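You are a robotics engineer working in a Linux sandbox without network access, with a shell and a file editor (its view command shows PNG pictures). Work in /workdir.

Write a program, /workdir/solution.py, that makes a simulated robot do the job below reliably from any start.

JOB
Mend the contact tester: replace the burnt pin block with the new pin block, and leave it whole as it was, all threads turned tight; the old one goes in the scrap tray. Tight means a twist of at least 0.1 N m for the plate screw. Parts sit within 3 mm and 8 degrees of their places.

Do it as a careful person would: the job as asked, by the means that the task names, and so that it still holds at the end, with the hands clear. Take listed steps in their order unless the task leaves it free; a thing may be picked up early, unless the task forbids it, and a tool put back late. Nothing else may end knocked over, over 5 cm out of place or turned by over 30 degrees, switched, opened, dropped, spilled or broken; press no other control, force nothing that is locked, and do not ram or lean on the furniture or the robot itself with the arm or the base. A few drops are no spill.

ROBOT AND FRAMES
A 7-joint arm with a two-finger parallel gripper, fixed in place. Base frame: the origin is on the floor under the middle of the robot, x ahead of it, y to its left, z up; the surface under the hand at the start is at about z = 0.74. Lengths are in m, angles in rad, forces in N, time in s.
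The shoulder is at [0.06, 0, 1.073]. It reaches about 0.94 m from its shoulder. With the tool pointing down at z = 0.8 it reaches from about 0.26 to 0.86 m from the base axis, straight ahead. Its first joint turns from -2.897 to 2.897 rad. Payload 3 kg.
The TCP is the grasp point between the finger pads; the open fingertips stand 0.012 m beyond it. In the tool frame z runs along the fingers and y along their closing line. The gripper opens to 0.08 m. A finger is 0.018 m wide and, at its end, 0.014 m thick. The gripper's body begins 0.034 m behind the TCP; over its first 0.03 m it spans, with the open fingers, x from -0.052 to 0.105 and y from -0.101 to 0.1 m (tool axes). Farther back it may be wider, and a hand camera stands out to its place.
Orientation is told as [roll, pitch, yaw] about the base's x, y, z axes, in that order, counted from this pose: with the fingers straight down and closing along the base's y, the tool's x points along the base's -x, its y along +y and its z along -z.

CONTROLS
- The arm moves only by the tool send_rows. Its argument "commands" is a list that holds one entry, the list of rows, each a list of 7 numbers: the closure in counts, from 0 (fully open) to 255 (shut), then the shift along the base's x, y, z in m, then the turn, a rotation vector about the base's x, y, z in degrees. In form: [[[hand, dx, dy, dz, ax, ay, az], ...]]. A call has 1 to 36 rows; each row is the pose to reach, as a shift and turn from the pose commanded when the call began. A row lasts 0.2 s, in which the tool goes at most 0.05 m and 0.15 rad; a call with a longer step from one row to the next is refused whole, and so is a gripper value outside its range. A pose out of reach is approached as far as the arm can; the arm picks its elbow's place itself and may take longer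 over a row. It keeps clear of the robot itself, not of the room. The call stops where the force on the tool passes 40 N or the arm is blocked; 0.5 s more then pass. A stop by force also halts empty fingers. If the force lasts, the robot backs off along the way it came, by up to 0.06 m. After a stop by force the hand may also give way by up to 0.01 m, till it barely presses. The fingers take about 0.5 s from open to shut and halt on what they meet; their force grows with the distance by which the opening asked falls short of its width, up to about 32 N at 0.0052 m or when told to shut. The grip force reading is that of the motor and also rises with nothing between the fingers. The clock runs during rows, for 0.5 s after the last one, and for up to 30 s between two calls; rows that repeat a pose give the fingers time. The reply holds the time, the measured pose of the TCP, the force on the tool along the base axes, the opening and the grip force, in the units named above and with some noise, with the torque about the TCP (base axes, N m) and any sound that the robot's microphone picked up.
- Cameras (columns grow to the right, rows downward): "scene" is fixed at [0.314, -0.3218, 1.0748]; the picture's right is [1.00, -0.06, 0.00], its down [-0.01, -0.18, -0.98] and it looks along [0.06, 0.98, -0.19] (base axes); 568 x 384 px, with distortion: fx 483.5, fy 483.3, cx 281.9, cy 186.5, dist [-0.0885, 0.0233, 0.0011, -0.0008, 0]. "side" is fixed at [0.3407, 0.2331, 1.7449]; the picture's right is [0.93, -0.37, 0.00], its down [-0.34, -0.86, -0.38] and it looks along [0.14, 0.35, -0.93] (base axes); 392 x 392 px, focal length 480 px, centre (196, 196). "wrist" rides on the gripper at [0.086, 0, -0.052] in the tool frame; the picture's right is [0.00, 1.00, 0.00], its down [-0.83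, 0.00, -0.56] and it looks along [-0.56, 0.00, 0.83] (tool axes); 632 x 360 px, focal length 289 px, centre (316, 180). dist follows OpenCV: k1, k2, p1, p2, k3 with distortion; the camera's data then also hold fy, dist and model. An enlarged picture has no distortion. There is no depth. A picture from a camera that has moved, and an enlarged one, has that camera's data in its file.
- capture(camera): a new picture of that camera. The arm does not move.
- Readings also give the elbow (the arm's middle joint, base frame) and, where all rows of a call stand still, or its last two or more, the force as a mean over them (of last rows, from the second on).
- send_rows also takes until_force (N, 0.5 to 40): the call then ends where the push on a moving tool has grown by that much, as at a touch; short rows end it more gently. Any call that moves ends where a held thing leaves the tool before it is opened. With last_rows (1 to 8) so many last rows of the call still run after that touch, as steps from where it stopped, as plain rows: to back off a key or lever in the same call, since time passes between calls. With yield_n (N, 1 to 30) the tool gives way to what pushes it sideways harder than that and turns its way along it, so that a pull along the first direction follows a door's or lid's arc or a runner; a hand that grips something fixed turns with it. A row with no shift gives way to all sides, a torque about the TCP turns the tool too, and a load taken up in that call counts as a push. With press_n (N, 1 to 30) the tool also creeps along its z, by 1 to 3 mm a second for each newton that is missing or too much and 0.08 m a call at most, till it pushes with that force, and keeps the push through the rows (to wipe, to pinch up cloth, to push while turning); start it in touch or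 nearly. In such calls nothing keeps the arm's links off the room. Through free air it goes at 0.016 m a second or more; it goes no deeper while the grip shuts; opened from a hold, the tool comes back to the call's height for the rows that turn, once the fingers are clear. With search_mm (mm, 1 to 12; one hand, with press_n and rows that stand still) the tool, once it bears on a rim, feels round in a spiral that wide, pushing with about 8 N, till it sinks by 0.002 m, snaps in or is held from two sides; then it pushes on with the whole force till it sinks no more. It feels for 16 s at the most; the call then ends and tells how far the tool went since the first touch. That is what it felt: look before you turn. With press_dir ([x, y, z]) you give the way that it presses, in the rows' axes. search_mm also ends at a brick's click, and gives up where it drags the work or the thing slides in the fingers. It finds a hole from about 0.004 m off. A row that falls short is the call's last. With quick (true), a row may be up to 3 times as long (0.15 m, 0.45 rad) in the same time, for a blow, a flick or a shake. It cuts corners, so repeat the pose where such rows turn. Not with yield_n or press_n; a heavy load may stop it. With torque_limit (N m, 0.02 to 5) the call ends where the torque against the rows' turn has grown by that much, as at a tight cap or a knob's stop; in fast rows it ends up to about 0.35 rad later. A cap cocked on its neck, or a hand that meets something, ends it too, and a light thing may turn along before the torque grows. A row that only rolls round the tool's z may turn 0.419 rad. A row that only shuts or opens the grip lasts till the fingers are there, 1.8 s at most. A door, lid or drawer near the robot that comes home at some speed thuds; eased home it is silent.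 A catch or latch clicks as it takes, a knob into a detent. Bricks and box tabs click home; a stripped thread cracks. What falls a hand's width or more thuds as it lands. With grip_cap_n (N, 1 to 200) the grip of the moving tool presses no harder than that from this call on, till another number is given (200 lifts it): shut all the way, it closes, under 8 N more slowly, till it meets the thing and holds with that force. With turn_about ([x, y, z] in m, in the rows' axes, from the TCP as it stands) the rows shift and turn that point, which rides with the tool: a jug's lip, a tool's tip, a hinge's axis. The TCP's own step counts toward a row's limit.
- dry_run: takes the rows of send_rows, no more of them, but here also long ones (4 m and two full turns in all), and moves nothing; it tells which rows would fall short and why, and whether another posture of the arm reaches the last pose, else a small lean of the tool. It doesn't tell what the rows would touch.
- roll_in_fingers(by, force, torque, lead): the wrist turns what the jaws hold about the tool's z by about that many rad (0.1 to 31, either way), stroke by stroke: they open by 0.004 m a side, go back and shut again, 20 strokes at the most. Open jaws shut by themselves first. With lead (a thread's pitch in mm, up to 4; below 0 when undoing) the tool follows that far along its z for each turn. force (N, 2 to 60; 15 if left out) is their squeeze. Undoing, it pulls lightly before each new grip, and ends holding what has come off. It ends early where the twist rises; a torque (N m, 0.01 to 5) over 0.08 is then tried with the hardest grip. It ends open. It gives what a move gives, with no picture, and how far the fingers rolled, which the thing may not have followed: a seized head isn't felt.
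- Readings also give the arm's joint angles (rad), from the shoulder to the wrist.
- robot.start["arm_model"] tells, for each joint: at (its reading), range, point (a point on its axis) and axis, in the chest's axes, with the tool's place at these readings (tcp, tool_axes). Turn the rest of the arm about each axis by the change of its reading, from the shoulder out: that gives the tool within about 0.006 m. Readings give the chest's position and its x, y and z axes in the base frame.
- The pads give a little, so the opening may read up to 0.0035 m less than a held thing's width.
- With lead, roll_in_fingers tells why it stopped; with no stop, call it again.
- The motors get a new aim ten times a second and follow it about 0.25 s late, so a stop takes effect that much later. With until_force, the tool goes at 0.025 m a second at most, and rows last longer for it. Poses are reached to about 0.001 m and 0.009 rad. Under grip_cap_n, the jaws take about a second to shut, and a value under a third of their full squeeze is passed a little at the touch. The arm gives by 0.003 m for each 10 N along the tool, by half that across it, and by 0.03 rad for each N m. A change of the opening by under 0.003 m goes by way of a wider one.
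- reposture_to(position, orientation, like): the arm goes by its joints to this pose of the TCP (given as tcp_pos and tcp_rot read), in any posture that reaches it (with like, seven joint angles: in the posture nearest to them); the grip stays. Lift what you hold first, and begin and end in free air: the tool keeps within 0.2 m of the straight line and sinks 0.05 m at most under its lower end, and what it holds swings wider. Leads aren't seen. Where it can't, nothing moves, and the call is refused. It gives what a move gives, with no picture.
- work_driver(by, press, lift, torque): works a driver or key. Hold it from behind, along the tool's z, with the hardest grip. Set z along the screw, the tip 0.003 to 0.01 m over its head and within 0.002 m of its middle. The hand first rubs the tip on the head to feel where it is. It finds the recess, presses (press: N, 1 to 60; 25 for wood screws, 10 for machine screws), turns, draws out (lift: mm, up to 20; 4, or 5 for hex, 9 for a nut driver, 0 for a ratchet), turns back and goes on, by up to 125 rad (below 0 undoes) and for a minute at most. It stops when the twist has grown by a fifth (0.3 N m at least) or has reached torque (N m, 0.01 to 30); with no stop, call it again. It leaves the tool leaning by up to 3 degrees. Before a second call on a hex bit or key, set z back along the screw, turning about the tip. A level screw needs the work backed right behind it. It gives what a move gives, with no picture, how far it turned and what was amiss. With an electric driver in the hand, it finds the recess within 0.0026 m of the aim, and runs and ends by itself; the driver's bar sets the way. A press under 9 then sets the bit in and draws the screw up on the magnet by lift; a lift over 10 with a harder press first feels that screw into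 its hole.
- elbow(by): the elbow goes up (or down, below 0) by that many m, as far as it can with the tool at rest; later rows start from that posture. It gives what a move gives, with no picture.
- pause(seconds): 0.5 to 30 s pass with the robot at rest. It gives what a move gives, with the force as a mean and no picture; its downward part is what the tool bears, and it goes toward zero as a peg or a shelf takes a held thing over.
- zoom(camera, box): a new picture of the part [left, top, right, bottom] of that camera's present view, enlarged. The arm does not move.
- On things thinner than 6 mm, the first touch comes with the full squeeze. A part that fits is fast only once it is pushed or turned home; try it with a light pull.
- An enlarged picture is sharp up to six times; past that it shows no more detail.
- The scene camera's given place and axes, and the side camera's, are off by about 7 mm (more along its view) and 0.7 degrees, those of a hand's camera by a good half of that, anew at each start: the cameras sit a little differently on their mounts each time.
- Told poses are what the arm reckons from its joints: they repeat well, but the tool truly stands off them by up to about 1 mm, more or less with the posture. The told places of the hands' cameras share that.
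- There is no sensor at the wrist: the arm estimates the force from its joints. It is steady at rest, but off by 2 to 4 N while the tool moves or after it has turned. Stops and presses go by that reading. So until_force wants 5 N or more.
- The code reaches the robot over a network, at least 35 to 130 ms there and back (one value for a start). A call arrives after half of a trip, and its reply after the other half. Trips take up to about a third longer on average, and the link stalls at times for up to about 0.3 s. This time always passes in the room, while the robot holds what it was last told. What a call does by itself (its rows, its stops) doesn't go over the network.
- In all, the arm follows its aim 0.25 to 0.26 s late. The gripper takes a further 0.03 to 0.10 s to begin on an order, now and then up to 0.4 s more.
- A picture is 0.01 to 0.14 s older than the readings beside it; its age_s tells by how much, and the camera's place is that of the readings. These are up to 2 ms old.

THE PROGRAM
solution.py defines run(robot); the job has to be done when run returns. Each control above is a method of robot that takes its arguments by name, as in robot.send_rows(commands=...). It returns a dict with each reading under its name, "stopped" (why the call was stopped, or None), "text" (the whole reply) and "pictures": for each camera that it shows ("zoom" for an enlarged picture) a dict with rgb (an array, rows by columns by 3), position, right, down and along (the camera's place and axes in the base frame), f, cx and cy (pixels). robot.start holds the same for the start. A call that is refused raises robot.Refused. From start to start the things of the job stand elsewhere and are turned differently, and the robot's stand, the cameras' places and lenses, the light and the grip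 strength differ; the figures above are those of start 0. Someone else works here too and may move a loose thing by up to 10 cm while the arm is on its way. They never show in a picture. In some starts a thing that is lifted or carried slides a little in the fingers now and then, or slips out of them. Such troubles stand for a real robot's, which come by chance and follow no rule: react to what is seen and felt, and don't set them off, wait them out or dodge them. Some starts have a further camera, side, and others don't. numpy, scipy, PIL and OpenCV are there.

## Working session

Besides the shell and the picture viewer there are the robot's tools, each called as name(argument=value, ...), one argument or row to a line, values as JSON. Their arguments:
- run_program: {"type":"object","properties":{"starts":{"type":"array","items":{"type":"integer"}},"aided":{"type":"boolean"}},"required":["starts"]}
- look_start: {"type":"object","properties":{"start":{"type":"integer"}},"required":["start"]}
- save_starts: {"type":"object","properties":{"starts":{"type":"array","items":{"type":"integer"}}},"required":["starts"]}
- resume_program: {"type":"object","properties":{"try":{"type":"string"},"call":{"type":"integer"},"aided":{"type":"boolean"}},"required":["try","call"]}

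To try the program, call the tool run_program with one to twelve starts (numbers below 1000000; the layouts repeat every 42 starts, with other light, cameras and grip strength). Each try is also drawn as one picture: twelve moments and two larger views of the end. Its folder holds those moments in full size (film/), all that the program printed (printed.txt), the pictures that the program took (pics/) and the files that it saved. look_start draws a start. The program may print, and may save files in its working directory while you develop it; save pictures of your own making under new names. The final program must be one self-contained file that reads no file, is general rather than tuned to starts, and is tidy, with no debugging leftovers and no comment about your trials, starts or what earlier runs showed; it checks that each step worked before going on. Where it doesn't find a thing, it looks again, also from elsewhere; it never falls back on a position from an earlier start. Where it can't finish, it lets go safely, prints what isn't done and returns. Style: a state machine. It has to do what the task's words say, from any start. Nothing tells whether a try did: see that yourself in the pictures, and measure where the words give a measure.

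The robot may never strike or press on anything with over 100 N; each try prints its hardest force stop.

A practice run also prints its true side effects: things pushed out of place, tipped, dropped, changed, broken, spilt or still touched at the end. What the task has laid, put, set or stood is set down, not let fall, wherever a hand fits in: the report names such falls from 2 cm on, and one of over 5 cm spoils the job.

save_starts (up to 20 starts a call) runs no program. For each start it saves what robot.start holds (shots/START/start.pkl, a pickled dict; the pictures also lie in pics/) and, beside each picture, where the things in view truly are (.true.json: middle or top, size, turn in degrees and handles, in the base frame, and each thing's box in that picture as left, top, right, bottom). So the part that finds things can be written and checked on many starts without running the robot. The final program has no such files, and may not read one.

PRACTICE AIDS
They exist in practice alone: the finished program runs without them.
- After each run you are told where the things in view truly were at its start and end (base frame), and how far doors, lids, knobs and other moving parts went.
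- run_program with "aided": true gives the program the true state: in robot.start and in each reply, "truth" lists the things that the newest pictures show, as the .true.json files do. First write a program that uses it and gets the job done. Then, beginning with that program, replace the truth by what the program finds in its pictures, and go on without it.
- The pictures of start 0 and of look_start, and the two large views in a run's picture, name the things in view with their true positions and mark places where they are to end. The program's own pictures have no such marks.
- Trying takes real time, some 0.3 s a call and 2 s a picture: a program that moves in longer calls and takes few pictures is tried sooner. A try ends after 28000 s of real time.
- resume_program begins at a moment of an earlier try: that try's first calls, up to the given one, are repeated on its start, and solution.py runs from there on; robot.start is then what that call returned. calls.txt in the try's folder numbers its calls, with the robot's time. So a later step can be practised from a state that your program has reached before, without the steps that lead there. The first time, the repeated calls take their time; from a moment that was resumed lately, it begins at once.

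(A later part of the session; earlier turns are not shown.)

```bash
cd /workdir; cat src/30_view.py src/40_things.py
```

```text
# ---------------------------------------------------------------- pictures

# Each colour is a range of log(red / green) and of log(green / blue), counted from the table's.
COLOURS = {
    "blue": (-3.0, -0.35, -3.0, -0.5),
    "red": (0.42, 4.0, -0.7, 0.5),
    "green": (-4.0, -0.4, 0.0, 3.0),
    "gold": (0.04, 0.42, 0.3, 4.0),
    "brown": (0.1, 0.42, 0.08, 0.8),
}
DIRECTIONS = 12


def chroma(rgb):
    return -np.diff(np.log(rgb + 6), axis=-1)


def direction_of(normals):
    return np.rint(np.arctan2(normals[..., 1], normals[..., 0]) * DIRECTIONS / np.pi).astype(int) % DIRECTIONS


class View:
    """One picture of the wrist camera, with the poses at which it was taken."""

    def __init__(self, picture, mount, tint, opening):
        self.rgb = cv2.GaussianBlur(np.asarray(picture["rgb"], np.float32), (0, 0), 0.8)
        self.size = np.array(self.rgb.shape[1::-1])
        self.focal = picture["f"]
        self.centre = np.array([picture["cx"], picture["cy"]]) - 0.5
        axes = np.column_stack([picture[name] for name in ("right", "down", "along")])
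        self.told = shift(*picture["position"]) @ turn(*rotvec(axes))
        self.pose = self.told @ mount
        self.tint = tint
        self.tool = self.told @ inv(CAMERA)
        self.fingers = fingers(round(opening / MM))

    def project(self, points):
        local = apply(inv(self.pose), points)
        return self.centre + self.focal * local[..., :2] / np.maximum(local[..., 2:], 1e-3)

    def cast(self, pixels, height):
        """Where the pixels' lines of sight pass a height."""
        slope = (np.asarray(pixels, float) - self.centre) / self.focal
        ray = slope @ self.pose[:3, :2].T + self.pose[:3, 2]
        return place_of(self.pose) + ray * (height - self.pose[2, 3]) / np.minimum(ray[..., 2:], -0.01)

    def shows(self, pixels, border=3):
        return ((pixels >= border) & (pixels <= self.size - 1 - border)).all(-1)

    def index(self, pixels):
        whole = np.clip(np.rint(pixels), 0, self.size - 1).astype(int)
        return whole[..., 1], whole[..., 0]

    def coloured(self, colour):
        tone = chroma(self.rgb) - self.tint
        return ((tone > COLOURS[colour][0::2]) & (tone < COLOURS[colour][1::2])).all(-1)

    def covered(self, bodies, grow):
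        """The pixels that the bodies, each a shape and its pose, take up."""
        mask = np.zeros(self.rgb.shape[:2], np.uint8)
        for shape, pose in bodies:
            for box in shape.hulls:
                corners = list(product(*(box.reshape(3, 2) + [-grow, grow])))
                pixels = np.clip(self.project(apply(pose, corners)), -1e4, 1e4)
                cv2.fillConvexPoly(mask, cv2.convexHull(np.rint(pixels).astype(np.int32)), 1)
        return mask > 0

    @cached_property
    def gradient(self):
        """The strength and the direction of the change of colour at each pixel."""
        gx, gy = (cv2.Sobel(self.rgb, -1, *order, scale=1 / 8) for order in ((1, 0), (0, 1)))
        xx, xy, yy = (cv2.GaussianBlur((a * b).sum(-1), (0, 0), 0.7)
                      for a, b in ((gx, gx), (gx, gy), (gy, gy)))
        return np.sqrt(np.hypot(xx - yy, 2 * xy)), np.arctan2(2 * xy, xx - yy) / 2

    @cached_property
    def grain(self):
        return max(0.5, float(np.percentile(self.gradient[0], 40)))

    @cached_property
    def crispness(self):
        """How far the gradient stands out from that round it; the edges of shadows hardly do."""
        return self.gradient[0] - cv2.GaussianBlur(self.gradient[0], (0, 0), 2)

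    @cached_property
    def edges(self):
        strength, angle = self.gradient
        gx, gy = ((strength * part(angle) * 20 / self.grain).astype(np.int16) for part in (np.cos, np.sin))
        return (cv2.Canny(gx, gy, 45, 75, L2gradient=True) > 0) & (self.crispness > 0.6 * self.grain)

    def distance_to(self, edges):
        """For each of several directions, how far each pixel is from an edge that runs that way."""
        maps = []
        for angle in np.arange(DIRECTIONS) * np.pi / DIRECTIONS:
            alike = edges & (np.abs(wrap(self.gradient[1] - angle, np.pi)) < 18 * DEG)
            maps.append(cv2.distanceTransform((~alike).astype(np.uint8), cv2.DIST_L2, 3))
        return np.array(maps)

    @cached_property
    def edge_distance(self):
        return self.distance_to(self.edges)

    def traced(self, bodies):
        """The pixels on the edges of the bodies, and on the fingers."""
        mask = self.covered([(self.fingers, self.tool)], MM).astype(np.uint8)
        for body in bodies:
            points, pixels, normals = self.outline(*body, [other for other in bodies if other is not body])
            strokes = normals[:, ::-1] * [-1, 1] * body[0].step * self.focal / norm(points - place_of(self.pose))[:, None]
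            cv2.polylines(mask, np.rint(np.stack([pixels - strokes, pixels + strokes], 1)).astype(np.int32), False, 1, 3)
        return mask > 0

    def outline(self, shape, pose, screens):
        """The edge points of a shape that this picture shows: places, pixels and normals."""
        eye = place_of(self.pose)
        points, tangents = shape.edges(apply(inv(pose), eye))
        points, tangents = apply(pose, points), tangents @ pose[:3, :3].T
        seen = np.flatnonzero(self.shows(self.project(points)))
        for screen, at, grow in [(shape, pose, -0.1 * MM), (self.fingers, self.tool, 0.3 * MM),
                                 *[(*body, -0.3 * MM) for body in screens]]:
            back = inv(at)
            seen = seen[~screen.hides(apply(back, eye), apply(back, points[seen]), grow)]
        pixels = self.project(points[seen])
        along = unit(self.project(points[seen] + tangents[seen] * 1e-4) - pixels)
        return points[seen], pixels, along[:, ::-1] * [-1, 1]

    def edge_offsets(self, pixels, normals, reach):
        """How far along each normal the likeliest edge lies, and whether there is one."""
        if not len(pixels):
            return np.zeros(0), np.zeros(0, bool)
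        steps = np.arange(-reach - 1, reach + 1.1, 0.5)
        across = pixels[:, None] + normals[:, None] * steps[:, None]
        sideways = normals[:, None, ::-1] * [1, -1]
        profile = sum(cv2.remap(self.rgb, (across + side * sideways).astype(np.float32), None,
                                cv2.INTER_CUBIC, borderMode=cv2.BORDER_REPLICATE)
                      for side in (-2.4, -1.2, 0, 1.2, 2.4)) / 5
        slope = norm(profile[:, 2:] - profile[:, :-2])
        before, peak, after, steps = slope[:, :-2], slope[:, 1:-1], slope[:, 2:], steps[2:-2]
        merit = np.sqrt(peak) * np.exp(-1.5 * (steps / reach) ** 2)
        merit *= (peak > before) & (peak >= after) & (peak > 1.8 * self.grain)
        best = np.arange(len(pixels)), merit.argmax(1)
        bend = np.minimum((before - 2 * peak + after)[best], -1e-6)
        return steps[best[1]] + 0.25 * (before - after)[best] / bend, merit[best] > 0

    def support(self, shape, pose, screens):
        """The share of a shape's edges that the picture bears out; all directions count alike."""
        _, pixels, normals = self.outline(shape, pose, screens)
        offsets, found = self.edge_offsets(pixels, normals, 3)
        at = self.index(pixels + normals * offsets[:, None])
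        askew = np.abs(wrap(self.gradient[1][at] - np.arctan2(normals[:, 1], normals[:, 0]), np.pi))
        found &= (np.abs(offsets) < 1.3) & (askew < 25 * DEG) & (self.crispness[at] > 0.3 * self.grain)
        facing = len(shape.edges(apply(inv(pose), place_of(self.pose)))[0])
        borne, whole = (np.linalg.det(some.T @ some) for some in (normals[found], normals))
        return np.sqrt(max(borne, 0) / (whole + 1)) * min(1, 3 * len(pixels) / facing)

    def search(self, shape, poses, offsets, step, screens):
        """Tries each pose at each offset. Gives each at its best offset, the best first."""
        ranked = []
        for pose in poses:
            points, _, normals = self.outline(shape, pose, screens)
            if len(points) < 8:
                continue
            some = slice(None, None, len(points) // 150 * 2 + 1)
            pixels = self.project(points[some] + offsets[:, None])
            distance = self.edge_distance[(direction_of(normals[some]), *self.index(pixels))]
            leeway = 2 + step * self.focal / norm(points.mean(0) - place_of(self.pose))
            score = (np.clip(1 - distance / leeway, 0, 1) * self.shows(pixels)).mean(1)
            ranked.append((score.max(), shift(*offsets[score.argmax()]) @ pose))
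        return [pose for _, pose in sorted(ranked, key=lambda entry: -entry[0])]


def blobs(mask, least):
    """The connected patches of a mask as lists of pixels, the largest first."""
    _, labels, stats, _ = cv2.connectedComponentsWithStats(mask.astype(np.uint8))
    areas = stats[:, cv2.CC_STAT_AREA]
    return [np.argwhere(labels == label)[:, ::-1] for label in np.argsort(-areas)
            if label and areas[label] >= least]


def slack(x=0.0, y=0.0, z=0.0, roll=0.0, pitch=0.0, yaw=0.0):
    """How far a fit may well move a pose, in mm and degrees."""
    return np.array([x * MM, y * MM, z * MM, roll * DEG, pitch * DEG, yaw * DEG])


def fit(views, shape, pose, freedom, screens=(), pivot=None, reaches=(6, 4, 3, 2), mount=slack()):
    """Moves a pose till the shape's edges lie on those in the pictures.

    It moves along and about the pivot's axes. With slack for the mount, the views move too.
    """
    pivot = shift(*place_of(pose)) if pivot is None else pivot
    local, cameras = inv(pivot) @ pose, [view.pose for view in views]
    scale, change = np.concatenate([freedom, mount]), np.zeros(12)
    frame = pivot
    for reach in reaches:
        slopes, misses = [], []
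        for view in views:
            points, pixels, normals = view.outline(shape, frame @ local, screens)
            offsets, found = view.edge_offsets(pixels, normals, reach)
            seen = apply(inv(view.pose), points)
            pull = np.column_stack([normals, -(normals * seen[:, :2]).sum(1) / seen[:, 2]])
            pull *= view.focal / seen[:, 2:]
            push = pull @ (inv(frame) @ view.pose)[:3, :3].T
            slopes.append(np.hstack([push, np.cross(apply(inv(frame), points), push),
                                     -pull, -np.cross(seen, pull)])[found] * scale)
            misses.append(offsets[found])
        slopes, misses, step = np.vstack(slopes), np.concatenate(misses), np.zeros(12)
        for width in np.geomspace(reach, reach / 3, 8):
            weight = (1 + ((misses - slopes @ step) / width) ** 2) ** -2 * (2 / reach) ** 2
            step = np.linalg.solve(slopes.T @ (slopes * weight[:, None]) + np.eye(12),
                                   slopes.T @ (weight * misses) - change)
        change += step
        frame = pivot @ nudge(change[:6] * freedom)
        for view, camera in zip(views, cameras):
            view.pose = camera @ nudge(change[6:] * mount)
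    return frame @ local


class Eye:
    """Takes pictures with the wrist camera, whose seat on the hand is off by the mount."""

    PIXEL = 0.25 * MM

    def __init__(self, robot, arm):
        self.robot, self.arm = robot, arm
        self.mount, self.tint = np.eye(4), np.array([0.03, 0.16])
        self.sample = robot.start["pictures"]["wrist"]

    def develop(self, picture):
        view = View(picture, self.mount, self.tint, self.arm.opening)
        self.arm.reckon(view.tool)
        return view

    def wide(self):
        return self.develop(self.robot.capture(camera="wrist")["pictures"]["wrist"])

    def close(self, points):
        """An enlarged picture that takes in the points."""
        lens = View(self.sample, self.mount, self.tint, self.arm.opening)
        lens.pose = self.arm.pose @ CAMERA @ self.mount
        pixels = np.clip(lens.project(points), 0, lens.size)
        finest = self.PIXEL * lens.focal / norm(points.mean(0) - place_of(lens.pose))
        size = lens.size * np.clip(max(*np.ptp(pixels, axis=0) / lens.size, finest), 0.2, 1)
        corner = np.clip((pixels.max(0) + pixels.min(0) - size) / 2, 0, lens.size - size)
        box = np.rint([*corner, *(corner + size)]).astype(int).tolist()
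        return self.develop(self.robot.zoom(camera="wrist", box=box)["pictures"]["zoom"])


# ---------------------------------------------------------------- the things, in mm

POST_X, POCKET_X = 72, 23.5
POCKET_Z, KEEPER_Z, SPACER_Z, NEST_Z, POST_TOP, SCREW_Z = 40, 56, 64, 78, 82, 88
SCREW_HEAD, SCREW_TRAVEL = 4, 6
TRAY_FLOOR, RACK_FLOOR, RACK_TOP = 4, 6, 70
BAR_Z, BAR_IN, BAR_OUT = 102.5, 21, 31


def both_sides(x0, x1, y0, y1, z0, z1):
    return [(x0, x1, y0, y1, z0, z1), (x0, x1, -y1, -y0, z0, z1)]


def nest_boxes(z):
    return [(-86, 86, -29, 29, z, z + 10), (-59.2, -55.1, -16.1, 16.1, z + 10, z + 19),
            *both_sides(16.1, 38.3, 24.6, 28.7, z + 10, z + 19),
            *both_sides(-50.1, -27.8, 24.6, 28.7, z + 10, z + 19),
            *both_sides(53.3, 59.4, 13, 24.1, z + 10, z + 25)]


def walls(half_x, half_y, thick, z0, z1, x=0):
    return [(x - half_x, x - half_x + thick, -half_y, half_y, z0, z1),
            (x + half_x - thick, x + half_x, -half_y, half_y, z0, z1),
            (x - half_x, x + half_x, -half_y, thick - half_y, z0, z1),
            (x - half_x, x + half_x, half_y - thick, half_y, z0, z1)]


def rim(half_x, half_y, corner, z, facing):
    sides = [(corner - half_x, -half_y, half_x - corner, -half_y),
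             (half_x, corner - half_y, half_x, half_y - corner)]
    return [(*np.multiply(side, sign), z, facing) for side in sides for sign in (1, -1)]


CASE = (-100, 100, -55, 55, 0, POCKET_Z, 2, 2)
WHOLE_TESTER = Shape([CASE, (-86, 86, -20, 20, KEEPER_Z, SPACER_Z), *nest_boxes(NEST_Z)],
                     rings=[(POCKET_X, 0, 7, SCREW_Z, 1)], step=3)
BASE = Shape([CASE], rods=[(x, 0, *size) for x in (POST_X, -POST_X)
                           for size in [(9, POCKET_Z, KEEPER_Z), (6, KEEPER_Z, POST_TOP - 0.5)]],
             bulk=[*walls(16.5, 22.5, 3.9, POCKET_Z, POCKET_Z + 6, POCKET_X), (-118, 118, -10, 10, 0, 7)])
NEST = Shape(nest_boxes(0), rings=[(POCKET_X, 0, 7, 10, 1)],
             bulk=[(x - 5, x + 5, -5, 5, 10, 20) for x in (POST_X, -POST_X)])
KEEPER = Shape([(-86, 86, -20, 20, 0, 8)],
               rings=[(x, 0, radius, z, facing) for z, facing in [(8, 1), (0, -1)]
                      for x, radius in [(POST_X, 6.5), (-POST_X, 6.5), (POCKET_X, 7)]])
SPACER = Shape(rods=[(0, 0, 10.35, 0.3, 14)], rings=[(0, 0, 7.2, 14, 1), (0, 0, 7.2, 0.3, -1)], step=1.5)
BLOCK = Shape([(-12, 12, -18, 18, 0, 16, 1, 1)], bulk=[(-3, 3, -4.5, 4.5, 16, 36)], step=1.5)
PINS = Shape([(-2, 2, -3.3, 3.3, 17, 35.5)], step=1.5)
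SCREW = Shape(rods=[(0, 0, 5.5, 0, 2.6)], step=1)
TRAY = Shape(lines=[*rim(45, 37.5, 12, 24, 1), *rim(44, 36.5, 12, 1, -1)],
             bulk=[*walls(45, 37.5, 4, 0, 25), (-45, 45, -37, 37, 0, TRAY_FLOOR)])
STAND = Shape([(-36, 36, -18, 18, 0, 8, 1, 1)], rods=[(x, 0, 4.85, 8, 18) for x in (18, -18)])
LEAFLET = Shape([(-210, 210, 0, 297, -2, 0)], step=6,
                lines=[(-200, 130, 200, 130, 0, 1), *[(x, 8, x, 250, 0, 1) for x in (-101, 0, 101)]])
DRIVER = Shape([(-20.6, 20.6, -20.5, 20.5, 112.2, 219.9, 4.5, 5)],
               rods=[(0, 0, 14.4, 94, 112), (0, 0, 3.25, 10, 84)], bulk=[(-1, 1, -1, 1, 0, 10)])
RACK_BLOCK = (-52.5, 137.5, -35, 35, 0, RACK_TOP)
RACK = Shape([RACK_BLOCK], rings=[(0, 0, 5.3, RACK_TOP, 1)], bulk=[(66, 106, -20, 20, RACK_TOP, 198)], step=4)
FULL_RACK = Shape([RACK_BLOCK, (-20.6, 20.6, -20.5, 20.5, 118, 226, 4.5, 5)], step=4)


def grasps(width, yaws, tip_height, tilts, alongs=(0,), cost=0.0):
    """Ways to hold a thing from above, each as (cost, hand pose in the thing's frame, width).

    The fingertips end tip_height over the thing's foot, a distance along from its middle.
    """
    for yaw, tilt, along in product(np.multiply(yaws, DEG), np.multiply(tilts, DEG), alongs):
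        height = tip_height + 12 * np.cos(tilt) + 9 * abs(np.sin(tilt))
        place = np.array([along * np.cos(yaw % np.pi), along * np.sin(yaw % np.pi), height]) * MM
        yield cost + 3 * abs(tilt) + 0.1 * abs(along), hand_pose(place, yaw, tilt), width * MM


TILTS = (0, *np.outer((8, 15, 25, 35, 45, 55, 65, 75, 90, 105, 120, 135), (1, -1)).flat)
NEST_GRASPS = [*grasps(58, (0, 180), 1.5, TILTS[:5], (-6,)), *grasps(58, (0, 180), 5, TILTS[:7], (-6,), 0.5)]
KEEPER_GRASPS = [*grasps(40, (0, 180), 1.2, TILTS[:5], (-4,)), *grasps(40, (0, 180), 3, TILTS[:7], (-4,), 0.5)]
SPACER_GRASPS = [*grasps(20, range(0, 360, 45), 1.5, TILTS, (0, 3.5, -3.5, 6, -6)),
                 *grasps(20, range(0, 360, 45), 5, TILTS[:5], cost=0.5)]
BLOCK_GRASPS = [grasp for tip_height, cost in [(2, 0.0), (7.5, 0.1)] for grasp in
                [*grasps(24, (90, 270), tip_height, TILTS, (0, 6, -6, 11, -11), cost),
                 *grasps(36, (0, 180), tip_height, TILTS, (0, 6, -6), cost + 0.3)]]
BLOCK_GRASPS += grasps(24, (90, 270), 10, range(-30, 31, 3), (12, -12), 2.0)
DRIVER_GRASPS = [(0.03 * tilt, hand_pose((0, 0, 199 * MM), yaw * DEG, tilt * DEG), 42 * MM)
                 for yaw in range(0, 360, 90) for tilt in (*range(0, 44, 4), 48, 56, 64)]


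UPRIGHT, ON_SIDE, ON_END, OVERTURNED = np.eye(4), turn(y=90 * DEG), turn(x=90 * DEG), turn(x=np.pi)


class Thing:
    """Something on the table; its pose is None while it is not known.

    It looks the same after a turn by its period, it can lie on the table in each of its rests,
    its colour is centred on its core, and its mark is a detail that tells its top from its foot.
    """

    def __init__(self, name, shape, colour=None, period=360, holds=(), rests=(UPRIGHT,), core=None, mark=None):
        self.name, self.shape, self.colour, self.mark = name, shape, colour, mark
        self.period = period * DEG
        self.grasps = holds
        self.rests = [self.resting(rest) for rest in rests]
        self.core = shape.hulls[0].reshape(3, 2).mean(1) if core is None else np.array(core) * MM
        self.pose = None
        self.last_place = None

    def resting(self, turned):
        return raised(turned, -apply(turned, self.shape.corners)[:, 2].min())

    def reversals(self, pose):
        """The poses in which the thing's body takes up the same room, turned over or end for end."""
        return [pose @ shift(*self.core) @ turn(*axis) @ shift(*-self.core) for axis in np.pi * np.eye(3)]

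    def lose(self):
        if self.pose is not None:
            self.pose, self.last_place = None, self.middle()

    def middle(self):
        return apply(self.pose, self.core)

    def box(self, margin, pose=None):
        corners = self.shape.corners + margin * np.sign(self.shape.corners - self.shape.middle)
        return apply(self.pose if pose is None else pose, corners)
```

```bash
cd /workdir; cat src/50_scene.py src/60_pilot.py src/65_lookout.py
```

```text
# ---------------------------------------------------------------- the scene

LIKELY, SURE = 0.3, 0.52
ON_TABLE = slack(4, 4, yaw=5)
Fit = namedtuple("Fit", "support pose")
NO_FIT = Fit(0.0, None)


def best_of(fits):
    return max([NO_FIT, *fits], key=lambda entry: entry.support)


class Scene:
    """Where the things are, as the pictures tell it."""

    def __init__(self):
        self.base = Thing("tester", BASE)
        self.nest = Thing("nest plate", NEST, "blue", 360, NEST_GRASPS)
        self.keeper = Thing("keeper plate", KEEPER, None, 360, KEEPER_GRASPS, (UPRIGHT, ON_END))
        self.spacers = [Thing(f"{which} spacer", SPACER, "gold", 1, SPACER_GRASPS, (UPRIGHT, ON_END))
                        for which in ("first", "second")]
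        self.burnt, self.fresh = (Thing(f"{which} pin block", BLOCK, None, 180, BLOCK_GRASPS,
                                        (UPRIGHT, ON_SIDE, ON_END), mark=PINS) for which in ("burnt", "new"))
        self.tray = Thing("scrap tray", TRAY, "red", 180, core=(0, 0, 12))
        self.driver = Thing("electric driver", DRIVER, "red", 90, DRIVER_GRASPS, (ON_SIDE, UPRIGHT))
        self.rack = Thing("driver rack", RACK, "brown")
        self.stand = Thing("screw stand", STAND, period=180)
        self.leaflet = Thing("leaflet", LEAFLET, rests=[turn(x=60.5 * DEG)], core=(0, 30, 0))
        self.things = [self.base, self.nest, self.keeper, *self.spacers, self.burnt, self.fresh,
                       self.tray, self.driver, self.rack, self.stand, self.leaflet]
        self.seats = {part: shift(x * MM, 0, z * MM) for part, x, z in [
            (self.nest, 0, NEST_Z), (self.keeper, 0, KEEPER_Z),
            (self.spacers[0], POST_X, SPACER_Z), (self.spacers[1], -POST_X, SPACER_Z),
            (self.burnt, POCKET_X, POCKET_Z), (self.fresh, POCKET_X, POCKET_Z)]}

    def set_tester(self, pose):
        self.base.pose = pose
        for part in (self.nest, self.keeper, *self.spacers, self.burnt):
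            part.pose = pose @ self.seats[part]

    @property
    def bench(self):
        """A frame at the tester's foot, with x leading away from the robot."""
        outward = bearing_of(place_of(self.base.pose))
        return flat(*place_of(self.base.pose), outward + wrap(yaw_of(self.base.pose) + 90 * DEG - outward, np.pi))

    def bodies(self, *but):
        return [(thing.shape, thing.pose) for thing in self.things if thing.pose is not None and thing not in but]

    def room(self, points, *but):
        """How far each point is from the table or the nearest thing, up to 0.05 m."""
        room = np.minimum(points[:, 2] - TABLE, 0.05)
        low, high = points.min(0) - 0.05, points.max(0) + 0.05
        for shape, pose in self.bodies(*but):
            corners = apply(pose, shape.corners)
            if (corners.min(0) < high).all() and (corners.max(0) > low).all():
                local = apply(inv(pose), points)
                near = np.flatnonzero(((local > shape.low - 0.05) & (local < shape.high + 0.05)).all(1))
                if len(near):
                    room[near] = np.minimum(room[near], shape.distance(local[near]))
        return room

    def clutter(self, view, *but):
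        """The pixels near edges that no known thing accounts for."""
        known = view.covered([*self.bodies(*but), (view.fingers, view.tool)], 4 * MM)
        stray = view.edges & (view.gradient[0] > 2.5 + 3 * view.grain) & ~known
        rows, columns = np.nonzero(stray)
        places = apply(inv(self.bench), view.cast(np.column_stack([columns, rows]), TABLE))
        stray[rows, columns] = (np.abs(places[:, :2]) < [0.36, 0.5]).all(1)
        return cv2.dilate(stray.astype(np.uint8), np.ones((7, 7), np.uint8)) > 0

    def best_fit(self, view, thing, poses, offsets, step, freedom, pivot=None):
        """The best fit among some poses, each tried at offsets that lie a step apart."""
        screens, fits = self.bodies(thing), []
        for pose in view.search(thing.shape, poses, offsets, step, screens)[:4]:
            reach = 3 + step * view.focal / norm(apply(pose, thing.core) - place_of(view.pose))
            pose = fit([view], thing.shape, pose, freedom, screens, pivot, np.geomspace(reach, 2, 4))
            fits.append(Fit(view.support(thing.shape, pose, screens), pose))
        return best_of(fits)

    def find(self, view, thing, freedom=ON_TABLE):
        """Looks for a thing all over a picture. Gives the likely fits, the best first."""
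        if thing.colour:
            mask = view.coloured(thing.colour) & ~view.covered(self.lookalikes(thing), 3 * MM)
            mask = cv2.morphologyEx(mask.astype(np.uint8), cv2.MORPH_CLOSE, np.ones((7, 7), np.uint8))
        else:
            mask = self.clutter(view, thing)
        patches = sorted(blobs(mask, 40), key=lambda patch: -(view.crispness[view.index(patch)] ** 2).sum())
        fits = []
        for patch, rest in product(patches[:5], thing.rests):
            core = apply(rest, thing.core)
            radius = norm((apply(rest, thing.shape.corners) - core)[:, :2]).max()
            places = view.cast(patch, TABLE + core[2])
            middle, half = (places.max(0) + places.min(0)) / 2, np.ptp(places, axis=0)[:2] / 2
            if not 0.2 * radius < norm(half) < 0.1 + 2 * radius:
                continue
            step = np.clip(radius / 12, 2 * MM, 10 * MM)
            yaws = np.arange(0, thing.period if tilt_of(rest) < DEG else 2 * np.pi, 7.5 * DEG)
            poses = [flat(*middle, yaw) @ shift(*-core) @ rest for yaw in yaws]
            offsets = grid(*(0.5 * radius + np.maximum(half - 0.7 * radius, 0)), step)
            fits.append(self.best_fit(view, thing, poses, offsets, step, freedom))
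        fits = [entry for entry in fits if entry.support > LIKELY and self.is_possible(thing, entry.pose)]
        return sorted(fits, key=lambda entry: -entry.support)

    def gaps(self, thing, pose):
        """How far from the other things each point of a thing would be."""
        points = apply(pose, thing.shape.skin(8 * MM))
        return np.min([np.ones(len(points)), *(shape.distance(apply(inv(at), points))
                                               for shape, at in self.bodies(thing))], axis=0)

    def is_possible(self, thing, pose):
        lowest = apply(pose, thing.shape.skin(8 * MM))[:, 2].min()
        return (self.gaps(thing, pose) < -1.5 * MM).mean() < 0.1 and lowest > TABLE - 12 * MM

    def lookalikes(self, thing):
        """The known things that may show the same colour as this one."""
        return [(other.shape, other.pose) for other in self.things if other is not thing and other.pose is not None
                and (other.colour == thing.colour or other in (self.leaflet, self.rack) and thing.colour != "red")]

    def refind(self, view, thing, pose):
        """Looks for a thing near a pose, at the same height and lean."""
        round_ = thing.period <= DEG and tilt_of(pose) < 10 * DEG
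        poses = [swung(pose, apply(pose, thing.core), yaw) for yaw in spread(0 if round_ else 9 * DEG, 3 * DEG)]
        return self.best_fit(view, thing, poses, grid(9 * MM, 9 * MM, 1.5 * MM), 1.5 * MM,
                             slack(4, 4) if round_ else ON_TABLE)

    def joint_fit(self, views, thing, pose, reaches=(8, 6, 4, 3, 2)):
        """Fits a thing to several pictures at once, free to move every way."""
        screens = self.bodies(thing)
        pose = fit(views, thing.shape, pose, slack(3, 3, 3, 6, 6, 6), screens, shift(*apply(pose, thing.core)), reaches)
        return Fit(np.mean(sorted(view.support(thing.shape, pose, screens) for view in views)[-2:]), pose)

    def right_way_round(self, views, thing, pose):
        """Of the poses that look much alike, the fit that the details bear out; upright if in doubt."""
        def merit(found):
            screens = [*self.bodies(thing), (thing.shape, found.pose)]
            detail = np.mean([view.support(thing.mark, found.pose, screens) for view in views]) if thing.mark else 0
            return found.support + detail + self.is_possible(thing, found.pose) + 0.08 * found.pose[2, 2]

        found = self.joint_fit(views, thing, pose, (16, 12, 8, 6, 4, 3, 2))
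        return max([found, *(self.joint_fit(views, thing, other) for other in thing.reversals(found.pose))], key=merit)


class Hunt:
    """Looks for a fallen thing in any pose, by breeding guesses that match several pictures."""

    def __init__(self, scene, views, thing):
        self.scene, self.views, self.thing = scene, views, thing
        self.random = np.random.default_rng(0)
        self.rims = self.random.permutation(thing.shape.rims)[:110]
        self.inside = thing.core + self.random.uniform(-0.35, 0.35, (12, 3)) * np.diff(thing.shape.hulls[0])[::2]
        self.distances = [view.distance_to(view.edges & ~view.traced(scene.bodies(thing))) for view in views]
        self.tones = [view.coloured(thing.colour) & ~view.covered(scene.lookalikes(thing), 0)
                      for view in views] if thing.colour else None

    def score(self, turns, places, leeway):
        point, tangent, one, two, radius = np.split(self.rims, [3, 6, 9, 12], axis=1)
        matrices, total = turns.as_matrix(), 0.0
        backs = matrices.transpose(0, 2, 1)
        points = (point + radius * unit(one + two) - self.thing.core) @ backs + places[:, None]
        ahead = points + MM * tangent @ backs
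        for number, view in enumerate(self.views):
            sight = place_of(view.pose) - places
            local = (sight[:, None] @ matrices)[:, 0]
            pixels = view.project(points)
            along = view.project(ahead) - pixels
            faces = (local @ one.T > 0).astype(int) + (local @ two.T > 0)
            weight = (faces == 1) + 0.5 * (faces == 2) * (radius[:, 0] < 1.5 * MM)
            distance = self.distances[number][(direction_of(along[..., ::-1] * [-1, 1]), *view.index(pixels))]
            near = np.clip(1 - distance / (1.5 + leeway * view.focal / norm(sight))[:, None], 0, 1)
            total += (near * weight * view.shows(pixels)).sum(1) / (weight.sum(1) + 1)
            if self.tones:
                inside = (self.inside - self.thing.core) @ backs + places[:, None]
                total += 0.3 * self.tones[number][view.index(view.project(inside))].mean(1)
        return total

    def guesses(self, centre, span, count):
        """Poses about a centre in which the thing would lie on something."""
        thing, random = self.thing, self.random
        places = [*centre[:2], TABLE] + random.uniform([-span, -span, 0], [span, span, 0.07 + thing.shape.radius],
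                                                       (count, 3))
        room = self.scene.room(places, thing)
        places = places[(room > 0) & (room < 0.7 * thing.shape.radius)]
        rests = np.array(thing.rests)[random.integers(len(thing.rests), size=len(places)), :3, :3]
        turned = Rotation.from_rotvec(random.uniform(-np.pi, np.pi, places.shape) * [0, 0, 1])
        leaning = Rotation.from_rotvec(random.laplace(0, 10 * DEG, places.shape))
        return leaning * turned * Rotation.from_matrix(rests), places

    def run(self, centre, span):
        size = self.thing.shape.radius
        leeways = np.geomspace(3 * MM + size / 6, MM, 10)
        turns, places = self.guesses(centre, span, 60000)
        scores = np.concatenate([self.score(turns[some], places[some], leeways[0])
                                 for some in np.array_split(np.arange(len(places)), 10)])
        for leeway, count in zip(leeways, np.geomspace(1000, 25, len(leeways)).astype(int)):
            brood = 6000 // count
            parents = np.repeat(np.argsort(-scores)[:count], brood)
            steps = self.random.normal(0, leeway / 2, (len(parents), 6)) * self.random.uniform(0, 1, (len(parents), 1))
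            steps[::brood] = 0
            turns, places = Rotation.from_rotvec(2 * steps[:, 3:] / size) * turns[parents], places[parents] + steps[:, :3]
            scores = self.score(turns, places, leeway)
            best = scores.reshape(-1, brood).argmax(1) + np.arange(0, len(parents), brood)
            turns, places, scores = turns[best], places[best], scores[best]
        poses = [shift(*places[best]) @ turn(*turns[best].as_rotvec()) @ shift(*-self.thing.core)
                 for best in np.argsort(-scores)[:10]]
        fits = [self.scene.joint_fit(self.views, self.thing, pose) for pose in poses]
        return best_of(found for found in fits if self.scene.is_possible(self.thing, found.pose))


# ---------------------------------------------------------------- keeping clear

HOVER = 0.06
# Each is the play between the open fingers and a thing, the room round the fingers (mm), and a cost.
PLAYS = ((14 * MM, 5, 0.0), (8 * MM, 2.5, 0.6), (5 * MM, 0.5, 1.8))


class Pilot:
    """Chooses hand poses and ways between them that are in reach and touch nothing."""

    MARGIN = 12 * MM

    def __init__(self, scene, arm):
        self.scene, self.arm = scene, arm

    def clearance(self, pose, opening, room, *but):
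        points, need = hand_spheres(round(opening / MM), room)
        return (self.scene.room(apply(pose, points), *but) - need).min()

    def leeway(self, pose, opening, *but):
        """The clearance of the hand together with what it holds."""
        held = self.arm.held
        least = self.clearance(pose, opening, 1, held)
        if held:
            least = min(least, self.scene.room(apply(pose @ self.arm.hold, held.shape.skin(6 * MM)), held, *but).min())
        return least

    def can_lower(self, pose, opening, room, *but):
        """Whether the hand can come straight down to a pose."""
        return (all(in_reach(raised(pose, height), 2 * MM) for height in (0, HOVER))
                and all(self.clearance(raised(pose, HOVER * share), opening, room, *but) > -0.5 * MM
                        for share in (0, 0.3, 0.6, 1)))

    def can_close(self, pose, width, thing):
        return self.clearance(pose, width + 2 * MM, 0, thing) > 0

    @staticmethod
    def strain(pose):
        """The cost of a hand pose: a turned wrist counts a little, a stretched arm more."""
        twist = hand_yaw(pose) - bearing_of(place_of(pose))
        return 0.12 * abs(twist - 15 * DEG) + sum(0.3 * (not in_reach(pose, spare * MM)) for spare in (8, 16))

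    def release_cost(self, thing, pose, width):
        for play, room, cost in PLAYS if self.can_close(pose, width, thing) else ():
            if self.can_lower(pose, width + play, room, thing):
                return cost / 2 + self.strain(pose), width + play
        return np.inf, None

    def choose_goal(self, thing, grasp, width, goals):
        """The cost, the index and the opening to let go with, for the best of the goals."""
        best = np.inf, None, None
        for index, (cost, goal) in enumerate(goals):
            if cost + self.strain(goal @ grasp) < best[0]:
                extra, opening = self.release_cost(thing, goal @ grasp, width)
                if cost + extra < best[0]:
                    best = cost + extra, index, opening
        return best

    @staticmethod
    def from_above(thing, pose):
        return [entry for entry in thing.grasps if tilt_of(pose @ entry[1] @ DOWN) < 50 * DEG]

    def can_take(self, thing, pose, manner):
        """Whether the fingers could get at a thing that lay in this pose, in one of the PLAYS."""
        play, room, _ = manner
        return any(self.can_lower(pose @ grasp, width + play, room, thing)
                   and self.can_close(pose @ grasp, width, thing) for _, grasp, width in self.from_above(thing, pose))

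    def choose_grasp(self, thing, goals):
        """The grasp, its width and the opening to come with that best serve one of the goals."""
        options = [(cost + extra + self.strain(thing.pose @ grasp), grasp, width, play, room)
                   for (cost, grasp, width), (play, room, extra) in product(self.from_above(thing, thing.pose), PLAYS)]
        least, best = np.inf, None
        for cost, grasp, width, play, room in sorted(options, key=lambda option: option[0]):
            if cost + min(extra for extra, _ in goals) >= least:
                break
            pose = thing.pose @ grasp
            if self.can_lower(pose, width + play, room) and self.can_close(pose, width, thing):
                cost += self.choose_goal(thing, grasp, width, goals)[0]
                if cost < least:
                    least, best = cost, (grasp, width, width + play)
        if best is None:
            raise Awkward(thing)
        return best

    def passable(self, waypoints, opening):
        """Whether a route is clear; near its ends it may be as tight as they are."""
        ends = [(place_of(end), self.leeway(end, opening) - 1.5 * MM) for end in (waypoints[0], waypoints[-1])]
        poses = []
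        for start, end in zip(waypoints, waypoints[1:]):
            count = steps_between(start, end, 12 * MM, 6 * DEG)
            poses += between(start, end, np.arange(1, count + 1) / count)
        return all(map(in_reach, poses[2:])) and all(
            self.leeway(pose, opening) > min(self.MARGIN, *(leeway + 0.1 * norm((place_of(pose) - place)[:2])
                                                            for place, leeway in ends))
            for pose in poses)

    def travel(self, goal, gap=None):
        """Goes to a pose by the shortest clear route; an empty hand arrives opened to the gap."""
        arm = self.arm
        if gap is not None:
            arm.gap = min(arm.gap, gap)
        opening = arm.opening if arm.held else arm.gap
        if arm.miss(goal) > 2 * MM:
            route = next((route for route in self.routes(goal) if self.passable([arm.pose, *route], opening)), None)
            if route is None or self.leeway(goal, opening) < -0.5 * MM:
                raise Setback("there is no clear way for the hand")
            arm.follow(route, 0.1 if arm.held else 0.18)
        if gap is not None and gap > arm.gap:
            arm.grip(gap)

    def routes(self, goal):
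        yield [goal]
        start = self.arm.pose
        for height, back in sorted(product((0, 0.025, 0.05, 0.09, 0.14, 0.2, 0.27), (0, 0.04, 0.1, 0.2)), key=sum):
            top = max(start[2, 3], goal[2, 3]) + height
            corners = [drawn_in(raised(end, top - end[2, 3]), back) for end in (start, goal)
                       if back or top > end[2, 3]]
            yield [*corners, goal]

    def vantage(self, pose, opening):
        """A pose to look from: the one given, drawn in and raised as far as it needs."""
        for back, height in sorted(product(np.arange(0, 0.2, 0.015), np.arange(0, 0.2, 0.03)), key=sum):
            moved = drawn_in(raised(pose, height), back)
            if in_reach(moved, 8 * MM) and self.leeway(moved, opening) > self.MARGIN:
                return moved
        raise Setback("there is no place to look from")


# ---------------------------------------------------------------- looking for things

NARROW = 2 * MM
# Places to look from, in the bench's frame: x, y, z, the yaw and the pitch, and the fingers' gap.
FRONT = (-0.2, 0, 0.43, 0, 10, WIDEST)
BACK = (-0.14, 0, 0.43, 0, 30, NARROW)
OVERVIEWS = (BACK, FRONT, (0, -0.1, 0.38, 90, 25, NARROW), (-0.16, 0.25, 0.38, 0, 22, NARROW),
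             (-0.18, -0.25, 0.4, 0, 22, NARROW), (0, 0.12, 0.38, -75, 25, NARROW))


class Lookout:
    """Takes the camera to where it can see what is needed."""

    def __init__(self, scene, arm, eye, pilot):
        self.scene, self.arm, self.eye, self.pilot = scene, arm, eye, pilot

    def go(self, pose, gap):
        held = self.arm.held
        self.pilot.travel(self.pilot.vantage(pose, self.arm.opening if held else gap), None if held else gap)

    def overview(self, x, y, z, yaw, pitch, gap):
        self.go(self.scene.bench @ camera_pose((x, y, z), yaw * DEG, pitch * DEG), gap)
        return self.eye.wide()

    def face(self, place, yaw, pitch, distance):
        """Points the camera at a place."""
        pose = camera_pose(place, yaw, pitch)
        sight = camera_pose(place, yaw, pitch - 4 * DEG) @ CAMERA
        self.go(shift(*-distance * sight[:3, 2]) @ pose, WIDEST)

    def confirm(self, thing, pose):
        """Takes a close look at where a thing should be. Tells whether it is there."""
        view = self.eye.close(thing.box(20 * MM, pose))
        found = self.scene.refind(view, thing, pose)
        if found.support > SURE:
            thing.pose = found.pose
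        return found.support > SURE

    def views_round(self, place, span, distance):
        """Pictures of a place from three sides."""
        views = []
        for yaw in (-50 * DEG, 30 * DEG, 120 * DEG):
            self.face(place, yaw_of(self.scene.bench) + yaw, 32 * DEG, distance)
            views.append(self.eye.close(place + np.array(list(product((-span, span), repeat=3))) * [1, 1, 0.5]))
        return views

    def measure(self, thing, pose):
        """Measures a loose part's pose in full, starting from a guess. Tells whether it is there."""
        size = thing.shape.radius
        views = self.views_round(apply(pose, thing.core), size + 10 * MM, 0.15 + size)
        support, pose = self.scene.right_way_round(views, thing, pose)
        if support < SURE or not self.scene.is_possible(thing, pose):
            return False
        thing.pose = pose @ turn(z=np.arctan2(-pose[2, 0], pose[2, 1])) if thing.period <= DEG else pose
        return True

    def hunt(self, thing):
        centre, span = np.array([*thing.last_place[:2], TABLE + 0.04]), 0.1 + thing.shape.radius / 2
        found = Hunt(self.scene, self.views_round(centre, span, 0.3), thing).run(centre, span)
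        return found.support > LIKELY and self.measure(thing, found.pose)

    def spot(self, thing, view):
        for found in self.scene.find(view, thing)[:3]:
            if self.confirm(thing, found.pose) and (not thing.grasps or self.measure(thing, thing.pose)):
                return True
            thing.pose = None
        return False

    def search(self, thing):
        """Looks for a thing round its last place or from here, then from one place after another."""
        thing.lose()
        near = self.hunt(thing) if thing.grasps and thing.last_place is not None else self.spot(thing, self.eye.wide())
        if not (near or any(self.spot(thing, self.overview(*place)) for place in OVERVIEWS)):
            raise Setback(f"the {thing.name} is not to be seen")

    def know(self, *things):
        for thing in things:
            if thing is not None and thing.pose is None:
                self.search(thing)

    def still_there(self, thing):
        """Locates a thing anew. Tells whether it was about where it was thought to be."""
        before = thing.pose
        if before is None or not self.confirm(thing, before):
            self.search(thing)
        if before is None:
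            return False
        turned = yaw_of(inv(before) @ thing.pose)
        alike = thing.pose @ turn(z=wrap(turned, thing.period) - turned)
        if norm(thing.box(0, alike) - thing.box(0, before)).max() > 8 * MM:
            return False
        thing.pose = alike
        return True

    def check_hold(self):
        """Measures how the held thing sits in the fingers."""
        arm, thing = self.arm, self.arm.held
        view = self.eye.close(thing.box(12 * MM))
        freedom, screens = slack(1, 0.2, 1, 0.2, 1.5, 0.2), self.scene.bodies(thing)
        near = fit([view], thing.shape, thing.pose, freedom, screens, arm.pose)
        pitches = spread(21 * DEG, np.clip(2 * MM / thing.shape.radius, DEG, 3 * DEG))
        offsets = grid(12 * MM, 12 * MM, MM)[:, [0, 2, 1]] @ arm.pose[:3, :3].T
        found = best_of([Fit(view.support(thing.shape, near, screens) + 0.06, near), self.scene.best_fit(
            view, thing, [arm.pose @ turn(y=pitch) @ arm.hold for pitch in pitches], offsets, MM, freedom, arm.pose)])
        if found.support > LIKELY:
            arm.hold, thing.pose = inv(arm.pose) @ found.pose, found.pose

    def free_spots(self, thing):
        """Goals on bare table, near where the thing is now. Let go of aslant, it rocks upright."""
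        scene = self.scene
        view = self.overview(*FRONT)
        taken = scene.clutter(view) | (norm(chroma(view.rgb) - view.tint) > 0.15)
        ground = grid(*(thing.shape.high[:2] + 25 * MM), 4 * MM)
        places = apply(scene.bench, grid(0.08, 0.3, 0.02) - [0.19, 0, 0])
        spots = []
        for place in sorted(places, key=lambda place: norm(place - place_of(thing.pose))):
            pose = flat(*place[:2], TABLE, yaw_of(scene.base.pose))
            pixels = view.project(apply(pose, ground))
            if view.shows(pixels).all() and not taken[view.index(pixels)].any() and scene.gaps(thing, pose).min() > 0.045:
                spots.append(pose)
                if len(spots) == 4:
                    break
        if not spots:
            raise Setback(f"there is no free place for the {thing.name}")
        yaws = np.arange(0, 2 * np.pi, np.pi if thing.shape.radius > 0.05 else np.pi / 4)
        rests = [*thing.rests, thing.resting(turn(x=25 * DEG)), thing.resting(turn(y=25 * DEG))]
        goals = [(0.05 * rank + 3 * tilt_of(rest), spot @ turn(z=yaw) @ rest)
                 for rest, (rank, spot), yaw in product(sorted(rests, key=tilt_of), enumerate(spots), yaws)]
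        # What stays lying is best set upright later if its top points to the left.
        return [(cost + 1 - goal[:3, 2] @ scene.bench[:3, 1], goal) for cost, goal in goals]

    def screw_lift(self, side):
        """How far a screw's head stands above the nest plate."""
        scene = self.scene
        seat = scene.base.pose @ shift(side * POST_X * MM, 0, SCREW_Z * MM)
        screw = Thing("plate screw", SCREW, period=1)
        for yaw in (0, 30 * DEG):
            self.face(place_of(seat), yaw_of(scene.bench) + yaw, 60 * DEG, 0.16)
            view = self.eye.close(screw.box(15 * MM, seat))
            offsets = np.outer(np.arange(-1, 9, 0.25), [0, 0, MM])
            found = scene.best_fit(view, screw, [seat], offsets, 0.25 * MM, slack(0.15, 0.15, 1))
            if found.support > LIKELY:
                return found.pose[2, 3] - seat[2, 3]
        raise Setback("a plate screw is not to be seen")
```

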